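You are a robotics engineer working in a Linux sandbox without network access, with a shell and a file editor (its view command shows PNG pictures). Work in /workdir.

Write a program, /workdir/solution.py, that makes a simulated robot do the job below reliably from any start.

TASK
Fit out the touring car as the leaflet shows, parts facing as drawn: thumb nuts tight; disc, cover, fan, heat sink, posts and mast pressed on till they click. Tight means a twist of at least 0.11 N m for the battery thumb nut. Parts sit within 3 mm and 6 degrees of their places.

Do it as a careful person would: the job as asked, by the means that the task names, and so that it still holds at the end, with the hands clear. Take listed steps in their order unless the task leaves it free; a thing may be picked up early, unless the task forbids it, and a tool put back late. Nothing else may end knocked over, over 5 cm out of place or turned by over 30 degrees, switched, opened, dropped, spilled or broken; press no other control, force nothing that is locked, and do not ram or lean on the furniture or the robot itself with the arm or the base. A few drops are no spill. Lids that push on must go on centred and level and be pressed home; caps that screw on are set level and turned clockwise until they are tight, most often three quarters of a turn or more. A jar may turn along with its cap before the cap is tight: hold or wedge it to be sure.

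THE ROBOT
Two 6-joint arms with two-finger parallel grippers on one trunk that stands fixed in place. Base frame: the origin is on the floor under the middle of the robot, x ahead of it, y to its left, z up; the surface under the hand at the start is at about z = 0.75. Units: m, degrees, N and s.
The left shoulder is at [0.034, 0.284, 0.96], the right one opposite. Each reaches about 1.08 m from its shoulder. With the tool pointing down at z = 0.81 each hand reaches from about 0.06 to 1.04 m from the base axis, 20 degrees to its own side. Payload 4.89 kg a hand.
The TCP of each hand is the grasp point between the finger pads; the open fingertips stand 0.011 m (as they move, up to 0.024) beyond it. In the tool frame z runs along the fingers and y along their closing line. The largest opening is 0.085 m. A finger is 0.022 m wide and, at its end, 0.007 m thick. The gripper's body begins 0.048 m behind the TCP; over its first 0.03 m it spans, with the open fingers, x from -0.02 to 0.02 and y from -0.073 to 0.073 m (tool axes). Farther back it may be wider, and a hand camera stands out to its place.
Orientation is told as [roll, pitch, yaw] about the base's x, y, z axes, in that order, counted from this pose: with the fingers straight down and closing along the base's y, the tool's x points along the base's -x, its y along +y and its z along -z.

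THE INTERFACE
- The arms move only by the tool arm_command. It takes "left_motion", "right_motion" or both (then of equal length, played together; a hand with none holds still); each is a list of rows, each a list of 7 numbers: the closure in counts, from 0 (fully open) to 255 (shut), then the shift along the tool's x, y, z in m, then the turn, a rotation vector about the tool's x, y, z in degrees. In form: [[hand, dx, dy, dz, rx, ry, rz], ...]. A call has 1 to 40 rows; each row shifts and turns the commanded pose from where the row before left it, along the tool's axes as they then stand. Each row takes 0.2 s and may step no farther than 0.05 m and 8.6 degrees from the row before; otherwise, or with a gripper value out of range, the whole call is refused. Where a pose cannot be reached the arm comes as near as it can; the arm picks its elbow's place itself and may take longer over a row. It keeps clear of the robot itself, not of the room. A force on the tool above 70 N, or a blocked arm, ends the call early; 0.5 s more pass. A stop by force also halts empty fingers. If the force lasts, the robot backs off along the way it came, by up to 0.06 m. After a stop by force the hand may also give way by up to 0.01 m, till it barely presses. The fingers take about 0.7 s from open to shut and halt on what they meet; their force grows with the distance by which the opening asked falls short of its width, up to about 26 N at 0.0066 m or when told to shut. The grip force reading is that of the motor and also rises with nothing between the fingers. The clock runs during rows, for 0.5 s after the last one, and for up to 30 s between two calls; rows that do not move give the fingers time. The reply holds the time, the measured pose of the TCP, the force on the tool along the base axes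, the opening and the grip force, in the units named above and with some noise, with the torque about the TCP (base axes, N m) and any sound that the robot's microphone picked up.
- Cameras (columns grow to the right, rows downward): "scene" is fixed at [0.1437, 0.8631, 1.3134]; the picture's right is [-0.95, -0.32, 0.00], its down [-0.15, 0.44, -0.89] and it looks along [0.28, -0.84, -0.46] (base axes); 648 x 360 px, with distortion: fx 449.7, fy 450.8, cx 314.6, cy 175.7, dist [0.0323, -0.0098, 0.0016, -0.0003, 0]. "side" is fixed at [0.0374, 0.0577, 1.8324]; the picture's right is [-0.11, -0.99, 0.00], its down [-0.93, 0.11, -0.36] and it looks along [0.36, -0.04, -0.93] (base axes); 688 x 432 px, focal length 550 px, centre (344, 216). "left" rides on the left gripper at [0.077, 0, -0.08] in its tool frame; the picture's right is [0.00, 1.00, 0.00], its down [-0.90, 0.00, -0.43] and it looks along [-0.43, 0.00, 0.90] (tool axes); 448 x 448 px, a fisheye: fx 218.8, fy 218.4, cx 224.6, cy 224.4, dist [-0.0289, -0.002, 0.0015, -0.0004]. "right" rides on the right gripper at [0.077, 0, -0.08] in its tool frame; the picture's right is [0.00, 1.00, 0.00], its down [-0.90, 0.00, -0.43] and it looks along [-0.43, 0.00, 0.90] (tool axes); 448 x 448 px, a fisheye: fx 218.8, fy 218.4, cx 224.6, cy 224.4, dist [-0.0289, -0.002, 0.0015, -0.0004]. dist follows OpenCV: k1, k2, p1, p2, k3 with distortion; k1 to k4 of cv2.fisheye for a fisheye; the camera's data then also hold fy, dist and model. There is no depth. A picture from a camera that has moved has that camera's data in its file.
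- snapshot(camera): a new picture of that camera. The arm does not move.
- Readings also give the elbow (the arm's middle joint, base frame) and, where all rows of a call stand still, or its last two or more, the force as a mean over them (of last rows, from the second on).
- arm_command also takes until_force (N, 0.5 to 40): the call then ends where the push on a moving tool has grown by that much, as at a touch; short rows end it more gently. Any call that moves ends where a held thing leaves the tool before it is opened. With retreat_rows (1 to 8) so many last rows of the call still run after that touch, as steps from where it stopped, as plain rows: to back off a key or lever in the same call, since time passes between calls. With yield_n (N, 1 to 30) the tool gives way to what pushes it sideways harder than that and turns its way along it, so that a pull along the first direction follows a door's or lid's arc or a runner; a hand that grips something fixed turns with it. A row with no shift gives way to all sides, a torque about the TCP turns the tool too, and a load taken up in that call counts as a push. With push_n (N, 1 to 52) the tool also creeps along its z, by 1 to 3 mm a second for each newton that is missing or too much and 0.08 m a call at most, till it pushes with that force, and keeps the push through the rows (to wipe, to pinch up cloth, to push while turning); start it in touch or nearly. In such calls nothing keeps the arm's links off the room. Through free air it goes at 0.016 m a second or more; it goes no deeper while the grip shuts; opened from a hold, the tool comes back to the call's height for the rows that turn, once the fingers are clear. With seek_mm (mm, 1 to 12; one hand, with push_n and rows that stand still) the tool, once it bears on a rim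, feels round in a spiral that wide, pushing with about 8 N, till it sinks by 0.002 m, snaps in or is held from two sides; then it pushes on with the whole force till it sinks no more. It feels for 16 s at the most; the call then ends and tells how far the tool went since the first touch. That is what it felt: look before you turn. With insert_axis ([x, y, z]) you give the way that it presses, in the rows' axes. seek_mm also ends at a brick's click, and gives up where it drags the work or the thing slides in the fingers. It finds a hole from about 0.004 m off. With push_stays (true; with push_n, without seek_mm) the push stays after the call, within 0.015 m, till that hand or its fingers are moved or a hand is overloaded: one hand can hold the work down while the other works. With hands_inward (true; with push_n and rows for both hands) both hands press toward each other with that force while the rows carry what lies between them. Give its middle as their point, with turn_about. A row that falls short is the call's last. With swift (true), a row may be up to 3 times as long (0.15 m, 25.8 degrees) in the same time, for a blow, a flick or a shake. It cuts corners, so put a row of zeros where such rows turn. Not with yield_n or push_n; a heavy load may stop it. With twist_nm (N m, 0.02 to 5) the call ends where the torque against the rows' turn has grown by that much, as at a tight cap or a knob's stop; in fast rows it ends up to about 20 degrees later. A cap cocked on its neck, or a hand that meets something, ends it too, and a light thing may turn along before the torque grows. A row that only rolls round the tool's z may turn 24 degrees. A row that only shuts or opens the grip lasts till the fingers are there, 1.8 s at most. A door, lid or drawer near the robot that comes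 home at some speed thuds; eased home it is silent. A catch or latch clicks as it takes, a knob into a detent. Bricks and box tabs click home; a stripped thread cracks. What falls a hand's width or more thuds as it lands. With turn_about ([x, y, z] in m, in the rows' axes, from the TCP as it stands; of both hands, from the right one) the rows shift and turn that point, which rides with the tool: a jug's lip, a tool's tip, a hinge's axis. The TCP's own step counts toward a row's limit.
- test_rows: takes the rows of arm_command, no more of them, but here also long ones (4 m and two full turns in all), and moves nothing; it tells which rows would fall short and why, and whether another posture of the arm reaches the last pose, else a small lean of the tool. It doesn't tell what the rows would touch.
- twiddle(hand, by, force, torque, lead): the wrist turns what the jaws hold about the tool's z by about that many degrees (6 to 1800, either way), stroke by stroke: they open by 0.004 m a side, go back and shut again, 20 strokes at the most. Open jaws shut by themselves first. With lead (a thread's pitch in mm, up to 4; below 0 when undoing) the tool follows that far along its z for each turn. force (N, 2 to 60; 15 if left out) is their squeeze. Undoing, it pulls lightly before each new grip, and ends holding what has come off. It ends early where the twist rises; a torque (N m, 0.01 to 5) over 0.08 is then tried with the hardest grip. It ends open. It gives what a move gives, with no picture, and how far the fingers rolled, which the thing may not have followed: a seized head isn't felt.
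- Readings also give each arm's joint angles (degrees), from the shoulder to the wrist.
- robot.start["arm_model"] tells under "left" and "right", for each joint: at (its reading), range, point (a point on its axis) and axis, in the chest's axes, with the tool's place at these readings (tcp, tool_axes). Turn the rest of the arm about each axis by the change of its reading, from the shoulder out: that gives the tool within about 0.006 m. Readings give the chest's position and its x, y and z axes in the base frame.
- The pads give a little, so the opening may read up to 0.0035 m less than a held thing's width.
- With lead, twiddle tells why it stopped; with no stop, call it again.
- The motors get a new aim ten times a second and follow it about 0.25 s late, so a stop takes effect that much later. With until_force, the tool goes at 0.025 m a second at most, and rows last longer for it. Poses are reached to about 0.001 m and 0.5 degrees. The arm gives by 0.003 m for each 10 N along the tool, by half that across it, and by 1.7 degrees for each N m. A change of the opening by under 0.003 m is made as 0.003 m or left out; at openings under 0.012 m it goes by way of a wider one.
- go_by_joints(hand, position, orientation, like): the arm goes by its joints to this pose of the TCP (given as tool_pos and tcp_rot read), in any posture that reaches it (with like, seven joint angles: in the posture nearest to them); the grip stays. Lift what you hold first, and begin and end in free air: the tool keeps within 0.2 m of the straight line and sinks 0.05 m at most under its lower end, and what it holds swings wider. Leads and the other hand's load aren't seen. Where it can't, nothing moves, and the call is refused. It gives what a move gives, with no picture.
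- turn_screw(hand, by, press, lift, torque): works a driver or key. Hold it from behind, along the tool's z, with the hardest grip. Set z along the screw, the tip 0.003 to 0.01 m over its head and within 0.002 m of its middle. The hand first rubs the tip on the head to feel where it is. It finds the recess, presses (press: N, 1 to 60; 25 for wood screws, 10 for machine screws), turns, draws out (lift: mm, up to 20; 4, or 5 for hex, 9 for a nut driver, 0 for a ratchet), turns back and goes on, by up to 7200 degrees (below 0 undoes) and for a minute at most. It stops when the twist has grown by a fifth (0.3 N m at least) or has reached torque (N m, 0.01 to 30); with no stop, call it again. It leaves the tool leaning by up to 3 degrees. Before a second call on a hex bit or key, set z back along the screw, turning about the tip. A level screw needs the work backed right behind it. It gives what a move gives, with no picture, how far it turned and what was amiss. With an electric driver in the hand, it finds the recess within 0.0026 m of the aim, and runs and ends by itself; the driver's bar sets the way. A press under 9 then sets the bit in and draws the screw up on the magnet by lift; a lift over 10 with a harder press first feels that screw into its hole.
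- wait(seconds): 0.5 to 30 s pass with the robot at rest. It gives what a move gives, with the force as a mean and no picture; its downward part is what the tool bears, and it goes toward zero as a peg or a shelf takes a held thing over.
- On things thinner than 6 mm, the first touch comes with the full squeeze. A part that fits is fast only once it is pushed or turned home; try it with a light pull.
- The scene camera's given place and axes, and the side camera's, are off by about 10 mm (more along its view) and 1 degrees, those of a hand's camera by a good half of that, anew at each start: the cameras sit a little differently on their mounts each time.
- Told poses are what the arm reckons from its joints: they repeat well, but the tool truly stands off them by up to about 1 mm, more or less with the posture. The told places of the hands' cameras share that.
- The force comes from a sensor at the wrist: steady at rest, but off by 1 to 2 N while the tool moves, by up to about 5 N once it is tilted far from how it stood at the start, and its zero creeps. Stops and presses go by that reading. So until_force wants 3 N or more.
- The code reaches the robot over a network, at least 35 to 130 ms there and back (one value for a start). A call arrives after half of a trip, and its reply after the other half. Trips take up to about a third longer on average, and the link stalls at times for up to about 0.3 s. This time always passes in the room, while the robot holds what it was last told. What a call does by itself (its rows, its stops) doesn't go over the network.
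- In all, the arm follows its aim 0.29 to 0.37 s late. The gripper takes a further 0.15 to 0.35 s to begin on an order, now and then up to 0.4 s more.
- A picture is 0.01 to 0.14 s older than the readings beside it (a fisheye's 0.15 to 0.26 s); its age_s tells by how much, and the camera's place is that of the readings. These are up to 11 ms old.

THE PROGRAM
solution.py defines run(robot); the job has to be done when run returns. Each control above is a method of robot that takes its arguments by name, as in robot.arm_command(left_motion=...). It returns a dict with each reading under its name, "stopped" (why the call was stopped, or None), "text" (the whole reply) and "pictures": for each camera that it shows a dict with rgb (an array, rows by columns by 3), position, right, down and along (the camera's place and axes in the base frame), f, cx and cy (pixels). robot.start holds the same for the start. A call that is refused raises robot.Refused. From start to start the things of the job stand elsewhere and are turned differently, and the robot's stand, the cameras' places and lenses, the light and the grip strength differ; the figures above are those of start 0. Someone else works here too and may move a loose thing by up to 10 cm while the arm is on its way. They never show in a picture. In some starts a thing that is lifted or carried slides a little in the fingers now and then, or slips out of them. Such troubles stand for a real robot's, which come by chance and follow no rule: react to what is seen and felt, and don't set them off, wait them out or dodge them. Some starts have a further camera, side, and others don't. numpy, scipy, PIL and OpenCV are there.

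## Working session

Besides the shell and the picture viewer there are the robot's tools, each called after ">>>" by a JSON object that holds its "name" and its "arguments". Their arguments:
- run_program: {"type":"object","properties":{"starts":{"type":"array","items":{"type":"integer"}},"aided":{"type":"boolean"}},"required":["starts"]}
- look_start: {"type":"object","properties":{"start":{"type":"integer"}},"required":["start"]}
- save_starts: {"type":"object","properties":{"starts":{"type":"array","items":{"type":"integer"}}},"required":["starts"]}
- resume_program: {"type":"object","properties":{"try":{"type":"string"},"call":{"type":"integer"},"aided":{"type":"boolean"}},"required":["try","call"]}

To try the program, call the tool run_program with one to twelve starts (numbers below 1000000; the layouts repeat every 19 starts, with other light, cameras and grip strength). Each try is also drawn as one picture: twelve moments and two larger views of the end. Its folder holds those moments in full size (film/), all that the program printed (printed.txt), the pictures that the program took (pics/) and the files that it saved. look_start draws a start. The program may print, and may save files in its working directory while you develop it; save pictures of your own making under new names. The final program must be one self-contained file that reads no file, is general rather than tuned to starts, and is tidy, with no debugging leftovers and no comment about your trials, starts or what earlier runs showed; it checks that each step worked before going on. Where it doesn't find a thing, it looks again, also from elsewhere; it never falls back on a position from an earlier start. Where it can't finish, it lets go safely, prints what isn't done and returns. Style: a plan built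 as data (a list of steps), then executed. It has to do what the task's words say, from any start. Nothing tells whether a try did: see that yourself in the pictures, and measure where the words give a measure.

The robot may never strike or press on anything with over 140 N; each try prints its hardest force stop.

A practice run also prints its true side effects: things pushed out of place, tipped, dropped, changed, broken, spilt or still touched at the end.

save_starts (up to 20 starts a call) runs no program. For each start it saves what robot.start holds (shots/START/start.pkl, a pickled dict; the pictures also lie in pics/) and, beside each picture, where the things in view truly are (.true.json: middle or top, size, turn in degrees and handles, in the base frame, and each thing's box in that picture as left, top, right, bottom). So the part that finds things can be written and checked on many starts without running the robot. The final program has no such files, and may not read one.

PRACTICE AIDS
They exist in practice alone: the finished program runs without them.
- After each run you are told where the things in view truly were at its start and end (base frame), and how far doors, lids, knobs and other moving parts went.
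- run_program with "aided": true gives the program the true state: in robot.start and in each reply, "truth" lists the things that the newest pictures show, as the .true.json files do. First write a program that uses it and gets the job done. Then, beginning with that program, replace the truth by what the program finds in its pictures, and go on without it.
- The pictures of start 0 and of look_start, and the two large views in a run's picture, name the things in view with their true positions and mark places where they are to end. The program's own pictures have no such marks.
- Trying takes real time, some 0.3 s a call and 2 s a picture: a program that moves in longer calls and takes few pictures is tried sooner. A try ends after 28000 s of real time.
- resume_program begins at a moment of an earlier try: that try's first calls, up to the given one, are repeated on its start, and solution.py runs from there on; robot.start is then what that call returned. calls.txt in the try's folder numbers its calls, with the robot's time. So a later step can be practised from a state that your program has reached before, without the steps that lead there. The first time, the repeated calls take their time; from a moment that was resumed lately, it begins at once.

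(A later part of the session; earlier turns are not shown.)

```bash
cd /workdir; cat src/70_skills.py
```

```text
# ---------------------------------------------------------------------------------------------
# The plan
# ---------------------------------------------------------------------------------------------

@dataclass
class Joint:
    """How a part is fastened: how far above its seat it may stop before that, and the force that seeks it."""
    resting: float
    highest: float
    force: float


LAID, CLICKED, SCREWED = Joint(0, 2.3, 10), Joint(0, 2.4, 25), Joint(5.3, 6.8, 8)
CLICK_FORCE, NUT_TORQUE, NUT_PITCH = 34, 0.16, 0.8


@dataclass(eq=False)
class Step:
    """A part's seat, how far above that it meets the car and may be let go, and the kinds that lie under it."""
    kind: Kind
    place: tuple
    joint: Joint
    entry: float
    early: float = 0
    after: tuple = ()

    @property
    def seat(self):
        return shift(*self.place)

    def misfit(self, pose):
        """How far a pose is beside the seat, above it and turned from it."""
        offset, axis = pose[:3, 3] - self.place, self.kind.axis
        if axis is None or self.kind.lettering:
            angle = min(angle_between(pose @ like, SAME) for like in self.kind.fits)
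        else:
            angle = tilt_of(self.kind, pose)
        return length(offset[:2]), offset[2], angle

    def is_home(self, pose, leeway=1.0):
        beside, above, angle = np.divide(self.misfit(pose), leeway)
        return beside < 2.5 and abs(above) < 2.2 and angle < (4 if self.kind.lettering else 5.5)

    def is_over(self, pose):
        beside, above, _ = self.misfit(pose)
        return beside < 4 and -3 < above < self.joint.highest + self.early + 1

    def is_engaged(self, pose):
        return self.is_over(pose) and self.misfit(pose)[2] < 12


PLAN = [
    Step(MOTOR, (-73, 32, 47), LAID, entry=11),
    Step(CONTROLLER, (-25, 36, 39.5), LAID, entry=6),
    Step(RECEIVER, (21, 36, 37), LAID, entry=7),
    Step(SERVO, (72, 36, 49.5), LAID, entry=12),
    Step(HEAT_SINK, (-73, 32, 64.3), CLICKED, entry=8, after=(MOTOR,)),
    Step(FAN, (-25, 36, 52.8), CLICKED, entry=4, after=(CONTROLLER,)),
    Step(COVER, (21, 36, 42.7), CLICKED, entry=9, after=(RECEIVER,)),
    Step(DISC, (81.8, 36, 69.7), CLICKED, entry=6, after=(SERVO,)),
    Step(FOAM, (191.6, 0, 38), LAID, entry=31, early=10),
    Step(TRANSPONDER, (85, -36, 35), LAID, entry=4),
    Step(BATTERY, (0, -33, 41.5), LAID, entry=7),
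    Step(PLATE, (184, 0, 53.3), LAID, entry=13, early=4, after=(FOAM,)),
    Step(STRAP, (0, -33, 60.3), LAID, entry=14, early=4, after=(BATTERY,)),
    Step(NUT, (60, -33, 62.7), SCREWED, entry=11, after=(STRAP,)),
    Step(NUT, (-60, -33, 62.7), SCREWED, entry=11, after=(STRAP,)),
    Step(MAST, (-87, -49, 71.8), CLICKED, entry=10),
    Step(POST, (184, 30, 73), CLICKED, entry=10, early=4, after=(PLATE,)),
    Step(POST, (184, -30, 73), CLICKED, entry=10, early=4, after=(PLATE,)),
    Step(POST, (-150, 28, 98.7), CLICKED, entry=10, early=4),
    Step(POST, (-150, -28, 98.7), CLICKED, entry=10, early=4),
]


# ---------------------------------------------------------------------------------------------
# Fitting one part
# ---------------------------------------------------------------------------------------------

MOST_ROUNDS, MOST_TROUBLES = 18, 7


class Fitter:
    """Takes one part to its seat: looks at it, does what its pose calls for, and looks again."""

    def __init__(self, cell, step, part):
        self.cell, self.step, self.part, self.snaps = cell, step, part, cell.snaps
        self.arm = self.next_arm = None
        self.on_car = self.fast = self.tried_to_fasten = False
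        self.moves = self.seatings = 0

    @property
    def clicked(self):
        return self.step.joint is CLICKED and self.cell.snaps > self.snaps

    def fit(self):
        """Go on till the part is fitted, and tell whether it came to that."""
        troubles = 0
        for _ in range(MOST_ROUNDS):
            try:
                if self.clicked or self.advance():
                    return True
            except Exception as trouble:
                print(f"{self.part.kind.name}: {trouble}")
                note("  TROUBLE", trouble, "" if isinstance(trouble, Trouble) else traceback.format_exc()[-700:])
                troubles += 1
                self.get_clear(park=troubles > 1)
                if troubles == MOST_TROUBLES:
                    break
        return self.clicked

    def advance(self):
        """Look at the part and do the next thing for it; tell whether it is fitted."""
        step, part = self.step, self.part
        self.find()
        note("  misfit %.1f %.1f %.1f" % step.misfit(part.pose), "fast" if self.fast else "")
        if step.is_home(part.pose, 1 + 0.15 * max(self.seatings - 1, 0)) and (self.fast or step.joint is LAID):
            return True
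        self.cell.call_up(self.arm)
        if step.is_engaged(part.pose) and not self.tried_to_fasten and (step.joint is not LAID or step.early):
            self.screw() if step.joint is SCREWED else self.press()
            self.tried_to_fasten = True
        else:
            self.move()
        return False

    def find(self):
        """Measure the part's pose, after a search if it is not where it was, and call up an arm for it."""
        cell, part = self.cell, self.part
        for _ in range(3):
            if part.pose is not None:
                self.arm = self.next_arm if self.next_arm in cell.sighted else cell.nearest_arm(part.place)
                if cell.inspect(self.arm, part, self.on_car):
                    part.mirages.clear()
                    self.arm = self.next_arm or self.arm
                    return
                part.mirages.append(part.place)
            self.on_car, self.next_arm = False, None
            cell.search(part)
        raise Trouble("it cannot be made out")

    @property
    def planner(self):
        return self.cell.planners[self.arm]

    def swap_arms(self, reason):
        """Leave the next try to the other arm."""
        self.next_arm = self.planner.other
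        raise Trouble(reason)

    def move(self):
        """Carry the part to its seat, or to a place that is better to take it from."""
        arm, step, part = self.arm, self.step, self.part
        heights = step.joint.resting + np.linspace(0, step.early, 3 if step.early else 1)
        grip = find_grip(self.planner, part, OnSeat(part.kind, step.seat, heights), self.moves)
        if grip is None:
            self.swap_arms(f"the {arm.side} hand has no room to grip it")
        note(f"  grip {self.arm.side} seats={grip.seats} c{grip.cost:.1f} {slant(grip.take[:3, 2]):.0f}/"
             f"{slant(grip.put[:3, 2]):.0f} w{grip.width:.0f}+{grip.opening - grip.width:.0f}/{grip.release - grip.width:.0f} to {show_pose(grip.goal)}")
        self.on_car, self.next_arm = False, None
        part.bad_grips.append(grip.take)
        origin = self.take(grip)
        try:
            self.insert(grip) if grip.seats else self.set_down(grip, grip.goal)
        except Trouble:
            if self.holds(grip):
                arm.feel(raised(arm.tool, 25), force=7)
                self.set_down(grip, origin)
                self.let_go(grip.opening)
            else:
                part.pose = arm.tool @ inverse(grip.hold)
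                part.pose[2, 3] = self.cell.scene.tops(part)(part.place) + 8
            raise
        part.bad_grips.pop()
        self.moves += 1
        self.next_arm = arm if grip.seats or grip.leads_on else None
        self.let_go(grip.release)

    def holds(self, grip):
        squash = 15 if self.part.kind is FOAM else 3.6
        return -squash < self.arm.opening - grip.width < 3 and self.arm.opening > 1

    def reach(self, tools, opening, standoff):
        """Bring the empty hand to where it can advance straight to the first of some poses that it can get to."""
        self.cell.set_opening(self.arm, opening)
        for tool in tools[:6]:
            try:
                way = self.planner.approach(tool, opening, standoff)
            except Trouble:
                continue
            self.arm.follow(way + [way[-1], tool @ shift(z=-standoff)])
            return tool
        return self.swap_arms(f"the {self.arm.side} hand cannot get to it")

    def back_off(self, distance=28):
        tool = self.arm.tool @ shift(z=-distance)
        self.arm.follow([tool, tool, raised(tool, 30)], 8)

    def let_go(self, opening):
        self.arm.set_opening(opening)
        self.back_off()

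    def take(self, grip):
        """Grip the part and lift it, gently enough to leave the car where it is; tell where it could be put back."""
        arm, step, part = self.arm, self.step, self.part
        self.reach([grip.take], grip.opening, standoff_for(part, grip))
        left = arm.feel(grip.take, force=6)
        if left > 3:
            self.back_off()
            raise Trouble("the fingers met something on their way to it")
        arm.set_opening(0)
        note(f"  took: left {left:.1f} width {arm.opening:.1f}/{grip.width:.1f} {arm.read('contact_force')}")
        if not self.holds(grip):
            self.let_go(grip.opening)
            raise Trouble("the fingers did not close on it")
        x, _, z, _, angle, _ = twist_between(grip.take, arm.tool)
        correction = shift(x, 0, z) @ turn(Y, angle)
        grip.take, grip.hold = grip.take @ correction, grip.hold @ correction
        KEEP_HAND(self, grip, "A")
        start, seated = arm.tool, step.is_over(part.pose)
        way = [raised(start, 45)] if seated else self.planner.way_out(part, grip)
        note("  out", (way[0] - start)[:3, 3]) if len(way) > 1 and length((way[0] - start)[:3, 3]) > 5 else None
        stuck = seated and step.joint is not LAID and arm.feel(raised(start, 4), force=4, stride=0.5) > 2
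        if stuck or arm.feel(*way, force=4 + part.kind.weight) > 8 and self.holds(grip):
            if stuck:
                part.pose, self.tried_to_fasten = nearest_like(part.kind, part.pose, SAME), False
                self.fast |= step.joint is CLICKED and step.is_home(part.pose)
            else:
                arm.feel(raised(arm.tool, (start - arm.tool)[2, 3]), force=3)
            self.on_car = seated
            self.let_go(grip.opening)
            raise Trouble("it did not come free")
        self.fast = False
        return raised(way[0], (start - way[0])[2, 3]) @ inverse(grip.hold)

    def carry(self, grip, pose):
        """Bring the held part to a pose in free air."""
        arm = self.arm
        if self.holds(grip):
            arm.follow(self.planner.route(pose @ grip.hold, load=(self.part, grip.hold)))
        if not self.holds(grip):
            raise Trouble("it slipped out of the fingers")
        KEEP_HAND(self, grip, "B")

    def set_down(self, grip, pose):
        self.carry(grip, raised(pose, HOVER))
        left = self.arm.feel(pose @ grip.hold, force=3)
        note(f"  down: left {left:.1f}")
        self.part.pose = self.arm.tool @ inverse(grip.hold)

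    def insert(self, grip):
        """Lower the held part into its seat by touch, and press it till it clicks if it is to."""
        arm, step, joint = self.arm, self.step, self.step.joint
        seat = placed(grip.goal, step.place)
        early = grip.goal[2, 3] - step.place[2] - joint.resting

        def height():
            return (arm.tool @ inverse(grip.hold))[2, 3] - step.place[2]

        def is_in():
            return self.clicked or self.holds(grip) and height() < joint.highest + early

        self.carry(grip, raised(seat, max(HOVER, step.entry + 20)))
        for reach in (3, 6):
            arm.feel(raised(seat, step.entry + 4) @ grip.hold)
            arm.feel(raised(grip.put, -0.5 if early else -2), stride=2)
            note(f"  at {(arm.tool @ inverse(grip.hold))[:3, 3] - step.place}")
            if self.holds(grip) and not is_in():
                arm.push(joint.force, seek_mm=reach)
                note(f"  at {(arm.tool @ inverse(grip.hold))[:3, 3] - step.place}")
            if is_in():
                break
            arm.feel(raised(arm.tool, max(step.entry + 8 - height(), 4)), force=7, stride=2)
            if not self.holds(grip):
                raise Trouble("it slipped out of the fingers")
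        else:
            raise Trouble("it did not go in")
        if joint is CLICKED and not early and not self.clicked:
            arm.push(joint.force + 3)
        if early and not self.clicked and height() < early - 2:
            arm.feel(raised(arm.tool, early - height()))
        self.part.pose = raised(seat, joint.resting)
        self.on_car, self.tried_to_fasten = True, False
        self.seatings += 1

    def press(self):
        """Press the part home with the shut fingertips."""
        arm, step, part = self.arm, self.step, self.part
        tool = self.reach(presses(self.planner, part, max(step.misfit(part.pose)[1], 0) + 1), 0, 10)
        if arm.feel(raised(tool, -step.early - 4), stride=2) > 1.5:
            arm.push(CLICK_FORCE if step.joint is CLICKED else 6)
        note(f"  pressed {(arm.tool - tool)[:3, 3]}")
        part.pose, self.on_car = placed(part.pose, step.place), True
        self.back_off(12)

    def screw(self):
        """Turn a nut that sits on its stud till it is tight. One that has slid all the way down is upside down."""
        arm, step, part = self.arm, self.step, self.part
        tip = np.array([*step.place[:2], max(part.place[2], step.place[2]) - 3 + fingertip(16)])
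        postures = [(tool, self.planner.joints(tool)) for tool in (hand_pose(tip, spin) for spin in range(0, 360, 15))]
        postures = sorted((entry for entry in postures if entry[1] is not None), key=lambda entry: abs(entry[1][-1] + 80))
        tool = self.reach([tool for tool, _ in postures], 24, 20)
        if arm.feel(tool) < 3:
            for _ in range(4):
                stopped = arm.twiddle(1080, NUT_TORQUE, NUT_PITCH)
                note(f"  twiddled {(arm.tool - tool)[:3, 3]} {stopped}")
                if stopped or arm.tool[2, 3] - fingertip(16) < step.place[2] - 5.5:
                    self.fast = "torque asked for" in str(stopped)
                    break
            if self.fast:
                part.pose, self.on_car = placed(part.pose, step.place), True
            elif step.misfit(part.pose)[1] < step.joint.resting / 2:
                part.pose = part.pose @ turn(X, 180)
        self.let_go(24)

    def get_clear(self, park):
        """Set down what the hand may hold, and lift it off the work."""
        arm = self.arm
        if arm and arm not in self.cell.parked:
            with suppress(Trouble):
                if arm.counts == counts_for(0) and arm.opening > 1:
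                    arm.feel(raised(arm.tool, -150), force=3)
                    self.let_go(min(max(arm.opening + 8, LEAST_OPENING), WIDE_OPEN))
                arm.feel(raised(arm.tool, max(120 - arm.tool[2, 3], 5)), force=7)
                if park:
                    self.cell.park(arm)


def run(robot):
    scene = Scene([Part(step.kind) for step in PLAN])
    cell, to_do = Cell(robot, scene), list(PLAN)
    try:
        cell.get_bearings()
        note("missing", [part.kind.name for part in scene.parts if part.pose is None])
        for step in PLAN * 2:
            if step not in to_do or any(other.kind in step.after for other in to_do):
                continue
            note(step.kind.name)
            part = min((part for part in scene.parts if part.kind is step.kind and not part.fitted),
                       key=lambda part: np.inf if part.pose is None else length(part.place - step.place))
            if Fitter(cell, step, part).fit():
                part.fitted = True
                to_do.remove(step)
    except Exception as trouble:
        print(trouble)
    for arm in cell.arms:
        with suppress(Trouble):
            cell.park(arm)
    for step in to_do:
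        print(f"not done: the {step.kind.name} at x = {step.place[0]}, y = {step.place[1]} mm on the car")
    if not to_do:
        print("all parts are fitted")
```

```bash
cd /workdir; cat src/50_planning.py src/52_grips.py
```

```text
# ---------------------------------------------------------------------------------------------
# Keeping clear: the scene as points, routes and viewpoints
# ---------------------------------------------------------------------------------------------

CLOUD_LEVELS = (0, 48, 1.5), (48, 115, 4.0), (115, 330, 10.0)
DETOURS = sorted(product(range(0, 280, 20), (0, 70, 150)), key=sum)
ARM_RADIUS = 68.0


@dataclass(eq=False)
class Part:
    """One part and where it was last seen, with the places and the grips that have come to nothing."""
    kind: Kind
    pose: np.ndarray = None
    fitted: bool = False
    mirages: list = field(default_factory=list)
    bad_grips: list = field(default_factory=list)

    @property
    def place(self):
        return self.pose[:3, 3]


@dataclass
class Scene:
    parts: list
    leaflet: np.ndarray = None

    def things(self, without=None):
        """Everything that stands on the bench, as solids with their poses."""
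        fixed = [(CAR, SAME), (FIXTURES, SAME), (BIN, SAME), (LEAFLET, self.leaflet)]
        loose = [(part.kind.solid, part.pose) for part in self.parts if part is not without]
        return [(solid, pose) for solid, pose in fixed + loose if pose is not None]

    def cloud(self, centre, without=None, levels=CLOUD_LEVELS):
        """Points on the bench and its things, the sparser the farther they are from a centre."""
        (x0, x1), (y0, y1) = BOARD
        points = [moved(pose, solid.cloud) for solid, pose in self.things(without)] + [WALL.cloud]
        points += [np.linspace((*a, 0), (*b, 0), 600) for a, b in
                   (((x0, y0), (x1, y0)), ((x0, y1), (x1, y1)), ((x0, y0), (x0, y1)), ((x1, y0), (x1, y1)))]
        points, chosen = np.vstack(points), []
        for near, far, step in levels:
            steps = np.arange(-far, far, step)
            floor = centre + np.stack(np.meshgrid(steps, steps, [0]), -1).reshape(-1, 3)
            floor[:, 2] = ground(floor)
            ring = np.vstack([points, floor])
            distance = length(ring - centre)
            ring = ring[(distance >= near) & (distance < far)]
            chosen.append(ring[np.unique(np.floor(ring / step) @ (1, 2e3, 4e6), return_index=True)[1]])
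        return np.vstack(chosen).astype(np.float32)

    def tops(self, without=None):
        """A floor that has the broad tops of the things as well, for points that are not far below them."""
        heights = np.full((700, 500), TABLE_TOP, np.float32)

        def cells(points):
            return tuple(np.int32(points[..., i] / 2 + size / 2).clip(0, size - 1)
                         for i, size in enumerate(heights.shape))

        for solid, pose in self.things(without):
            if solid not in (BIN, LEAFLET):
                points = moved(pose, solid.cloud)
                np.maximum.at(heights, cells(points), points[:, 2])
        heights = cv2.erode(cv2.dilate(heights, np.ones((2, 2))), np.ones((4, 4)))

        def floor(points):
            top = heights[cells(points)]
            return np.maximum(np.where(points[..., 2] > top - 15, top, TABLE_TOP), ground(points))

        return floor


def headroom(tool, cloud, blocks, margin):
    """How far the hand can advance from a pose before it comes within a margin of a cloud."""
    x, y, z = moved(inverse(tool).astype(np.float32), cloud).T
    y, least = np.abs(y), np.inf
    near = (np.abs(x) < 115) & (y < 90)
    x, y, z = x[near], y[near], z[near]
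    for x0, x1, y0, y1, front, extra in blocks.tolist():
        room = margin + extra
        inside = (x > x0 - room) & (x < x1 + room) & (y > y0 - room) & (y < y1 + room)
        least = min(least, z[inside].min(initial=np.inf) - front - min(margin, 1 + margin ** 2 / 12) - extra)
    return least


def gap(solid, pose, cloud):
    """How far a solid stays from a cloud, up to 10 mm; below zero if it reaches into it."""
    near = cloud[length(cloud - pose[:3, 3]) < solid.radius + 10]
    return solid.clearance(moved(inverse(pose), near)).min(initial=10)


def lean_of(tool):
    """The tilt that takes a hand from pointing straight down to this pose, as a rotation vector."""
    axis = np.cross(-Z, tool[:3, 2])
    return unit(axis) * np.degrees(np.arctan2(length(axis), -tool[2, 2]))


def spin_of(tool):
    return signed_angle(-X, (turn(lean_of(tool), -1) @ tool)[:3, 0], Z)


def hand_pose(place, spin, lean=(0, 0, 0)):
    return placed(turn(lean) @ turn(Z, spin) @ HAND_DOWN, place)


def raised(pose, height):
    return shift(z=height) @ pose


def sweep(start, end, spin):
    """Poses from one to another, close together, the hand spinning by so many degrees."""
    leans, first = np.array([lean_of(start), lean_of(end)]), spin_of(start)
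    count = max(length(end[:3, 3] - start[:3, 3]) / 22, np.hypot(spin, length(leans[1] - leans[0])) / 8, 1)
    return [hand_pose(start[:3, 3] + share * (end - start)[:3, 3], first + share * spin,
                      leans[0] + share * (leans[1] - leans[0]))
            for share in np.linspace(0, 1, int(np.ceil(count)) + 1)[1:]]


class Planner:
    """Finds poses and ways for one arm that keep it off the scene, the wall and the other arm."""

    def __init__(self, scene, arm, other):
        self.scene, self.arm, self.other, self.barred = scene, arm, other, []

    def joints(self, tool, beside=None, slack=7):
        """The joint angles for a pose in which the arm's links are free, or None."""
        posture = self.arm.posture(tool, slack)
        if posture is None:
            return None
        angles, (elbow, forearm, wrist) = posture
        links = np.vstack([np.linspace(elbow, forearm, 5), (forearm + wrist) / 2, wrist])
        gaps = [links[:, 0] - WALL_X, links[:, 2] - 40, BIN.clearance(links),
                TRUNK.clearance(moved(inverse(self.arm.base), links))]
        if self.scene.leaflet is not None:
            gaps.append(LEAFLET.clearance(moved(inverse(self.scene.leaflet), links)))
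        if beside is not None:
            gaps.append(length(np.vstack([links, tool[:3, 3]])[:, None] - beside) - ARM_RADIUS)
        return angles if min(map(np.min, gaps)) > ARM_RADIUS else None

    def other_links(self):
        tool = self.other.tool
        elbow, forearm, wrist = self.other.posture(tool, slack=-4)[1]
        return np.vstack([np.linspace(elbow, forearm, 5), np.linspace(wrist, tool[:3, 3], 4),
                          (tool @ self.other.mount)[:3, 3]])

    def route(self, goal, opening=None, load=None, before=()):
        """The lowest free way to a pose, after another way. A load is a part with the hand's pose in its frame."""
        start, opening = before[-1] if before else self.arm.tool, self.arm.opening if opening is None else opening
        blocks = hand_blocks(opening, opening)
        middle = (start[:3, 3] + goal[:3, 3]) / 2
        reach = length(goal[:3, 3] - middle) + 330
        cloud = self.scene.cloud(middle, load and load[0], [(0, reach, 7.0)])
        beside, last = self.other_links(), self.joints(goal, slack=4)
        first = self.joints(start, slack=4) if before else self.arm.angles
        if first is None or last is None:
            raise Trouble("the pose is out of reach")
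        expected = (last - first) @ (self.arm.linkage.axes[:, 2] * (1, 0, 0, 0, 0, 1))
        spin = wrapped(spin_of(goal) - spin_of(start), expected)

        def is_clear(pose, margin):
            return (self.joints(pose, beside, 4) is not None and headroom(pose, cloud, blocks, margin) >= 0
                    and (not load or gap(load[0].kind.solid, pose @ inverse(load[1]), cloud) >= margin))

        def free(way, margin):
            aways = [min(length(pose[:3, 3] - end[:3, 3]) for end in (start, goal)) for pose in way]
            return all(away <= 3 or is_clear(pose, min(margin, away / 3)) for pose, away in zip(way, aways))

        def above(end, height, inward):
            back = (self.arm.shoulder - end[:3, 3]) * (1, 1, 0)
            return shift(*inward * (length(back) > 560) * unit(back) + max(height - end[2, 3], 0) * Z) @ end

        def ways():
            direct = sweep(start, goal, spin)
            if free(direct, 10):
                yield direct
            for margin, (rise, inward) in product((10, 1), DETOURS):
                up, over = (above(end, min(start[2, 3], goal[2, 3]) + rise, inward) for end in (start, goal))
                legs = sweep(start, up, 0), sweep(up, over, spin), sweep(over, goal, 0)
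                if free(legs[2], margin) and free(legs[0], margin) and free(legs[1], 10):
                    yield sum(legs if margin > 1 else [leg + leg[-1:] * 2 for leg in legs], [])

        for way in islice(ways(), 0, 16, 3):
            if self.arm.can_follow([*before, *way]):
                return way
        raise Trouble("there is no free way")

    def approach(self, goal, opening, standoff):
        """A free way to a pose from which the hand can advance straight to a goal."""
        for more in (0, 30, 70, 120):
            with suppress(Trouble):
                way = self.route(goal @ shift(z=-standoff - more), opening)
                if self.arm.can_follow(way + [goal]):
                    return way
        raise Trouble("there is no free way")

    def way_out(self, part, grip):
        """The way to lift a gripped part by: straight up, unless it would brush something that way."""
        solid, pose, blocks = part.kind.solid, grip.take @ inverse(grip.hold), hand_blocks(grip.width, grip.width)
        cloud = self.scene.cloud(pose[:3, 3], part)
        near = cloud[cloud[:, 2] > moved(pose, solid.corners)[:, 2].min() + 1]
        near = near[length((near - pose[:3, 3])[:, :2]) < solid.radius + 75]
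        before, room = solid.clearance(moved(inverse(pose), near)) - 0.5, headroom(grip.take, cloud, blocks, 0.3)

        def rub(offset):
            """How much nearer than a safe gap things come to the part, and tenfold how far they reach into it."""
            close = length(near - offset - pose[:3, 3]) < solid.radius + 5
            after = solid.clearance(moved(inverse(pose), near[close] - offset))
            hand = min(min(room, 0) - 0.5 - headroom(shift(*offset) @ grip.take, cloud, blocks, 0.3), 5)
            return ((np.minimum(before[close], 5) - after).max(initial=0)
                    + 10 * (np.minimum(before[close], -0.5) - after).max(initial=max(hand, 0)))

        def cost(end):
            lift = max(rub(end + rise * Z) for rise in range(3, 70, 6))
            slide = max(map(rub, np.linspace(end / 6, end, 6))) * (0.4 + 0.6 * unit(end)[2])
            return max(lift, slide) + length(end) / 40

        end = 0 * Z
        if cost(end) > 0.5:
            slopes = (20, 1.5), (20, 0.5), (20, 0.01), (45, 0.5), (45, 0.01), (70, 0.01)
            end = min([end] + [reach * unit(spin[:3, 0] + rise * Z)
                               for (reach, rise), spin in product(slopes, ANY_WAY[::2])], key=cost)
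        rise = next((rise for rise in range(45, 90, 10) if gap(solid, shift(*end + rise * Z) @ pose, cloud) > 8), 90)
        return [shift(*end) @ grip.take] * 2 + [shift(*end + rise * Z) @ grip.take]

    def effort(self, tool, angles):
        """What it takes to get to a pose with these joint angles, in about seconds."""
        return np.abs(angles - self.arm.angles).max() / 40 + length(tool[:3, 3] - self.arm.tool[:3, 3]) / 400

    def viewpoints(self, target, size, nearest, slants, part):
        """Hand poses that show a place of some size, or a part there, from no nearer than a distance."""
        cloud = self.scene.cloud(target, levels=[(0, 130, 5.0), (130, 430, 10.0)])
        screens = self.scene.things(part)
        blocks, beside = hand_blocks(WIDE_OPEN, WIDE_OPEN), self.other_links()
        sight, found = turn(Y, -18)[:3, 2], []
        spots = target + size * np.array([0 * X, X / 2, -X / 2, Y / 2, -Y / 2])
        for spin, slant in product(range(0, 360, 30), slants):
            facing = turn(Z, spin) @ HAND_DOWN @ turn(Y, 18 - slant)
            for distance in nearest + np.array([0, 18, 40, 70, 110, 170]):
                tool = placed(facing, target - facing[:3, :3] @ (distance * sight + CAMERA_MOUNT[:3, 3]))
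                angles = self.joints(tool, beside) if headroom(tool, cloud, blocks, 9) > 3 else None
                if angles is not None:
                    eye = (tool @ CAMERA_MOUNT)[:3, 3]
                    found.append(Viewpoint(tool, angles, eye, 1 - hidden(eye, spots, screens).mean()))
                    break
        return found


@dataclass(eq=False)
class Viewpoint:
    tool: np.ndarray
    angles: np.ndarray
    eye: np.ndarray
    in_sight: float


# ---------------------------------------------------------------------------------------------
# Choosing grips
# ---------------------------------------------------------------------------------------------

# The room between each finger and the part, the margin round the hand, and what that stance costs.
STANCES = (5.0, 3.0, 0.0), (3.5, 1.5, 0.6), (2.2, 0.6, 1.8)
STEEPEST, LEAST_FIRM, LEAST_OPENING = 66.0, 0.22, 12.5
ASIDES, SKEWS = range(-14, 15, 2), (8, -8, 15, -15, 22, -22)
HOVER = 42.0


class Hold:
    """A way to put the pads on a handle: the tool's frame when the fingertips are at its middle."""

    def __init__(self, kind, handle, frame):
        self.kind, self.handle, self.width = kind, handle, handle.width
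        self.frame = handle.frame @ frame @ shift(z=-fingertip(handle.width))

    @property
    def patch(self):
        """Points of the handle in the tool's frame."""
        return moved(inverse(self.frame), self.handle.points)

    @cached_property
    def deepest(self):
        """How far the hand can advance before it meets the part itself or has the whole handle."""
        blocks = hand_blocks(self.width, self.width + 2 * STANCES[0][0])
        blocks[:5, 2] += 1.2
        whole = min(self.patch[:, 2].max() - fingertip(self.width) + 3, 14)
        return min(headroom(self.frame, self.kind.solid.cloud, blocks, 1.0), whole)

    @cached_property
    def least_looseness(self):
        return self.looseness(self.deepest)

    def looseness(self, advance):
        """What speaks against the grip at some depth: a small patch, or one far from the part's middle."""
        patch = self.patch
        inward, behind = PAD_WIDTH / 2 - np.abs(patch[:, 0]), fingertip(self.width) + advance - patch[:, 2]
        depths = np.min([inward, behind, PAD_LENGTH - behind, (inward + behind - 2.6) / np.sqrt(2)], 0)
        covered, (wide, high) = np.clip((depths - 0.5) / 2.5, 0, 1), self.handle.size
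        firm = covered.mean() * high / 11 if self.handle.round else np.sqrt(covered.mean() * wide * high) / 14
        if firm < LEAST_FIRM:
            return np.inf
        middle = covered @ patch / covered.sum()
        return 1.5 / min(firm, 1) - 1.5 + length(moved(self.frame, middle)[:2]) / 12 + abs(middle[0]) / 20


@lru_cache(maxsize=2)
def holds_of(kind):
    holds = [Hold(kind, handle, turn(Y, angle) @ flip @ shift(aside)) for handle, angle, flip, aside in
             product(kind.handles, range(0, 360, 15), TWO_WAYS, ASIDES)]
    return np.array(holds), np.array([hold.frame[:3, :3] for hold in holds])


def slant(directions):
    """The angle between some directions and straight down."""
    return np.degrees(np.arccos(np.clip(-directions[..., 2], -1, 1)))


def awkwardness(tools):
    """What it costs to hold the hand turned in these ways."""
    slants, rolls = slant(tools[..., :3, 2]), np.abs(slant(tools[..., :3, 1]) - 90)
    return np.where((slants < STEEPEST) & (rolls < 50), slants / 60 + rolls / 30, np.inf)


def tilt_of(kind, rotations):
    """How far a part is from standing as it does on the car, whichever way it faces."""
    ups = np.array([like[:3, 2] for like in kind.fits])
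    return np.degrees(np.arccos(np.clip((rotations[..., 2, :3] @ ups.T).max(-1), -1, 1)))


def askew(kind, rotations):
    """How far a part is from lying flat on one of its sides."""
    ups = rotations[..., 2, :3]
    if kind.axis is None:
        return np.degrees(np.arccos(np.abs(ups).max(-1).clip(0, 1)))
    slope = np.degrees(np.arcsin(np.abs(ups @ kind.axis).clip(0, 1)))
    return slope if kind.lettering else np.minimum(slope, 90 - slope)


class OnSeat:
    """The ways to bring a part to its seat: in each of its like turns, and let go at each of some heights."""

    def __init__(self, kind, seat, heights):
        self.poses = np.array([raised(seat @ like, height) for height in heights for like in kind.fits])
        self.place = seat[:3, 3]

    def costs(self, frames):
        early = self.poses[:, 2, 3] - self.poses[0, 2, 3]
        return 2 * awkwardness(self.poses[:, None, :3, :3] @ frames) + early[:, None] / 5

    def pose(self, way, hold):
        return self.poses[way]


class OnSpot:
    """The ways to set a part down at a free place, the cheaper the nearer it gets to standing as on the car."""

    LEANS = [turn(Y, angle) for angle in range(-45, 61, 15)] + [turn(X, 45), turn(X, -45)]
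    DETOUR = 14

    def __init__(self, planner, part, pose, place):
        self.kind, self.place, self.tilt, self.ruled_out = part.kind, place, tilt_of(part.kind, pose), []
        corners, skin = part.kind.solid.corners, part.kind.solid.skin(1.5)[0]
        foot = corners[corners[:, 2] < corners[:, 2].min() + 1]
        height = np.average(skin[:, 2], weights=skin[:, 6]) - foot[:, 2].min()
        tipping = np.degrees(np.arctan(np.ptp(foot[:, :2], axis=0).min() / 2 / height))
        self.tipping = 5 if part.kind.lettering else 0.74 * tipping
        ways = list(product((0.3, 2.5, 5)[:2 + (self.tipping > 20)], self.LEANS, ANY_WAY[::2]))
        self.drops = np.array([drop for drop, _, _ in ways])
        self.tools = np.array([spin @ HAND_DOWN @ lean for _, lean, spin in ways])

        cloud, blocks = planner.scene.cloud(place, part), hand_blocks(10, 45)
        leaning = [placed(spin @ turn(Y, 60) @ HAND_DOWN @ turn(Z, 180), place + 8 * Z) @ shift(z=-35)
                   for spin in ANY_WAY]
        shut = np.array([headroom(tool, cloud, blocks, 3) < 0 or planner.joints(tool) is None for tool in leaning])
        self.cramped = 2.0 * shut + 1.0 * np.roll(shut, 1) + 1.0 * np.roll(shut, -1)

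    def costs(self, frames):
        """A part that is left on its side should point to where the hand can lean for the next grip."""
        kind = self.kind
        rotations = self.tools[:, None, :3, :3].astype(np.float32) @ np.float32(frames).transpose(0, 2, 1)
        tilts, skews = tilt_of(kind, rotations), askew(kind, rotations)
        headings = np.round(np.degrees(np.arctan2(rotations[..., 1, 2], rotations[..., 0, 2])) / 15).astype(int)
        facing = (rotations[..., 0, :] @ np.array([like[:3, 0] for like in kind.fits]).T).max(-1)
        ahead = 3 + tilts / 12 + self.DETOUR * (tilts > self.tilt - 25) + (tilts > 50) * self.cramped[headings]
        costs = np.select([tilts < self.tipping, (skews < 12) | (np.abs(tilts - self.tilt) < 10)],
                          [0.7 * (1 - facing), ahead], np.inf)
        axes = [2] if kind.axis is not None and not kind.lettering else [0, 2]
        for pose in self.ruled_out:
            costs += 10 * ((rotations * pose[:3, :3]).sum(-2)[..., axes].min(-1) > 0.92)
        return costs + skews / 12 + (awkwardness(self.tools) + self.drops / 4)[:, None]

    def pose(self, way, hold):
        pose = placed(self.tools[way] @ inverse(hold.frame), self.place)
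        return raised(pose, self.drops[way] + self.place[2] - moved(pose, self.kind.solid.corners)[:, 2].min())


@dataclass
class Grip:
    """How a part is moved: the tool's pose as it takes it and in the part's frame, the openings, and the goal."""
    take: np.ndarray
    hold: np.ndarray
    width: float
    opening: float
    release: float
    goal: np.ndarray
    seats: bool
    cost: float
    leads_on: bool = False

    @property
    def put(self):
        return self.goal @ self.hold


def choose_grip(planner, part, pose, target, skew=0, budget=3000):
    """The best grip that takes a part from a pose to a target, or None. Skewed fingers turn it as they shut."""
    clouds = [planner.scene.cloud(place, part) for place in (pose[:3, 3], target.place)]
    since, known, best, slack = planner.arm.angles, {}, None, 24 * abs(np.sin(np.radians(skew)))

    def headrooms(end, tool, width):
        """How far the hand can advance from a pose in each stance, and its joint angles there."""
        key = end, width, *tool.round(1).ravel().tolist()
        if key not in known:
            rooms = [headroom(tool, clouds[end], hand_blocks(width, width + 2 * room + slack * (not end)), margin)
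                     for room, margin, _ in STANCES]
            barred = any(length((tool - other)[:3, 3]) < 35 and angle_between(tool, other) < 10
                         for other in planner.barred)
            known[key] = rooms, planner.joints(tool) if rooms[-1] > -12 and not barred else None
        return known[key]

    holds, frames = holds_of(part.kind)
    costs = awkwardness(pose[:3, :3] @ frames)
    for tool in part.bad_grips:
        costs = costs + 3 * (((pose[:3, :3] @ frames) * tool[:3, :3]).sum((1, 2)) > 2.85)
    holds, frames, costs = (values[np.isfinite(costs)] for values in (holds, frames, costs))
    costs = costs + np.repeat(target.costs(frames[::len(ASIDES)]), len(ASIDES), 1)
    for index in np.flatnonzero(np.isfinite(costs).any(0)):
        costs[:, index] += holds[index].least_looseness
    blocked, hopeful = set(), np.flatnonzero(np.isfinite(costs))
    for way, index in zip(*np.unravel_index(hopeful[np.argsort(costs.flat[hopeful], kind="stable")], costs.shape)):
        hold, cost = holds[index], costs[way, index]
        if cost >= (best.cost if best else np.inf) or len(known) > budget:
            break
        if index in blocked:
            continue
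        tips = shift(*moved(pose @ hold.frame, fingertip(hold.width) * Z))
        start = tips @ turn(Z, skew) @ inverse(tips) @ pose @ hold.frame
        takes, first = headrooms(0, start, hold.width)
        if first is None or hold.looseness(min(hold.deepest, takes[-1])) == np.inf:
            blocked.add(index)
            continue
        goal = target.pose(way, hold)
        puts, last = headrooms(1, goal @ hold.frame, hold.width)
        if last is None:
            continue
        cost += (np.abs(first - since).max() + np.abs(last - first).max()) / 1500 - hold.least_looseness
        for (take, (room, _, cramp)), (put, (release, _, pinch)) in product(zip(takes, STANCES), zip(puts, STANCES)):
            advance = min(hold.deepest, take, put)
            total = cost + cramp + pinch + hold.looseness(advance) + slack / 5
            if total < (best.cost if best else np.inf):
                openings = (max(hold.width + more, LEAST_OPENING) for more in (2 * room + slack, 2 * release))
                best = Grip(start @ shift(z=advance), hold.frame @ shift(z=advance), hold.width, *openings,
                            goal, isinstance(target, OnSeat), total)
    return best


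def free_spots(planner, part):
    """Places on an arm's side of the board that have much room round them and are near a part, the best first."""
    columns = (-100, 380) if planner.arm.side == "left" else (-380, 100)
    spots = plan_grid(np.arange(*columns, 10), np.arange(*BOARD[1], 10), 0).reshape(-1, 3)
    spots = spots[within(spots, BOARD, part.kind.solid.radius + 12)]
    points = np.vstack([moved(pose, solid.cloud[::6]) for solid, pose in planner.scene.things(part)])
    rooms = np.array([(length(points[:, :2] - spot[:2]) - 0.3 * points[:, 2]).min() for spot in spots])
    merits, chosen = np.minimum(rooms, part.kind.solid.radius + 60) - length(spots - part.place) / 25, []
    for index in np.argsort(-merits):
        if not chosen or rooms[index] > part.kind.solid.radius + 8 and min(length(spots[index] - chosen)) > 70:
            chosen.append(spots[index])
    return chosen[:3]


def plan_move(planner, part, seat, moves):
    """The grip that brings a part to its seat or, where that is awkward, to a place that it can go on from."""
    direct = choose_grip(planner, part, part.pose, seat)
    if direct and direct.cost < 6 + 3 * moves:
        return direct

    def leads_on(pose, place):
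        if tilt_of(part.kind, pose) < 50:
            upright = placed(turn(Z, signed_angle(X, pose[:3, 0], Z)), place)
            return bool(choose_grip(planner, part, raised(upright, -part.kind.solid.corners[:, 2].min()), seat))
        onward = (choose_grip(planner, part, pose, seat)
                  or choose_grip(planner, part, pose, OnSpot(planner, part, pose, place)))
        return bool(onward) and onward.cost < 22

    fallback = None
    for place in free_spots(planner, part):
        spot = OnSpot(planner, part, part.pose, place)
        for _ in range(3):
            grip = choose_grip(planner, part, part.pose, spot)
            if grip is None:
                break
            if direct and direct.cost < grip.cost + 2:
                return direct
            grip.leads_on = leads_on(grip.goal, place)
            if grip.leads_on:
                return grip
            fallback = fallback or grip
            spot.ruled_out.append(grip.goal)
    return direct or fallback


def plan_rescue(planner, part):
    """A skewed grip that brings a part out of a corner into the open, or None."""
    spot = OnSpot(planner, part, part.pose, free_spots(planner, part)[0])
    grips = [choose_grip(planner, part, part.pose, spot, skew) for skew in SKEWS]
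    return min(filter(None, grips), key=lambda grip: grip.cost, default=None)


def standoff_for(part, grip):
    """How far back from a grip the fingertips are clear of the part."""
    depth = fingertip(grip.width) - moved(inverse(grip.hold), part.kind.solid.corners)[:, 2].min()
    return min(depth, 40) + 12


def rehearse(planner, part, grip):
    """Whether the arm has ways to a grip and on to its goal. An end that it cannot get to is barred."""
    end = grip.take
    with suppress(Trouble):
        way = planner.approach(grip.take, grip.opening, standoff_for(part, grip))
        way += [grip.take, *planner.way_out(part, grip)]
        if planner.joints(way[-1]) is not None and planner.arm.can_follow(way):
            end = grip.put
            way += planner.route(raised(grip.put, HOVER), grip.width, (part, grip.hold), way)
            if planner.arm.can_follow(way + [grip.put]):
                return True
    planner.barred.append(end)
    note("  barred", "take" if end is grip.take else "put", show_pose(end))
    return False


def find_grip(planner, part, seat, moves):
    """The best grip for the next move of a part that the arm can carry out, or None."""
    planner.barred.clear()
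    for _ in range(12):
        grip = plan_move(planner, part, seat, moves) or plan_rescue(planner, part)
        if grip is None or rehearse(planner, part, grip):
            return grip
    return None


def presses(planner, part, depth):
    """Poses in which the shut fingertips touch the middle of a part's top and can go on down, the best first."""
    above = part.place + 100 * Z
    top = above - Z * part.kind.solid.cast(moved(inverse(part.pose), above), -part.pose[2:3, :3])[0][0]
    cloud, blocks, found = planner.scene.cloud(top, part), hand_blocks(0, 0), []
    leans = [0 * X] + [angle * spin[:3, 0] for angle in (12, 25) for spin in ANY_WAY[::3]]
    for lean, spin in product(leans, range(0, 360, 30)):
        tool = hand_pose(top, spin, lean) @ shift(z=-fingertip(0))
        angles = planner.joints(tool)
        if angles is not None and headroom(raised(tool, -depth), cloud, blocks, 2) > 0:
            found.append((length(lean) / 3 + planner.effort(tool, angles), tool))
    return [tool for _, tool in sorted(found, key=lambda entry: entry[0])]
```

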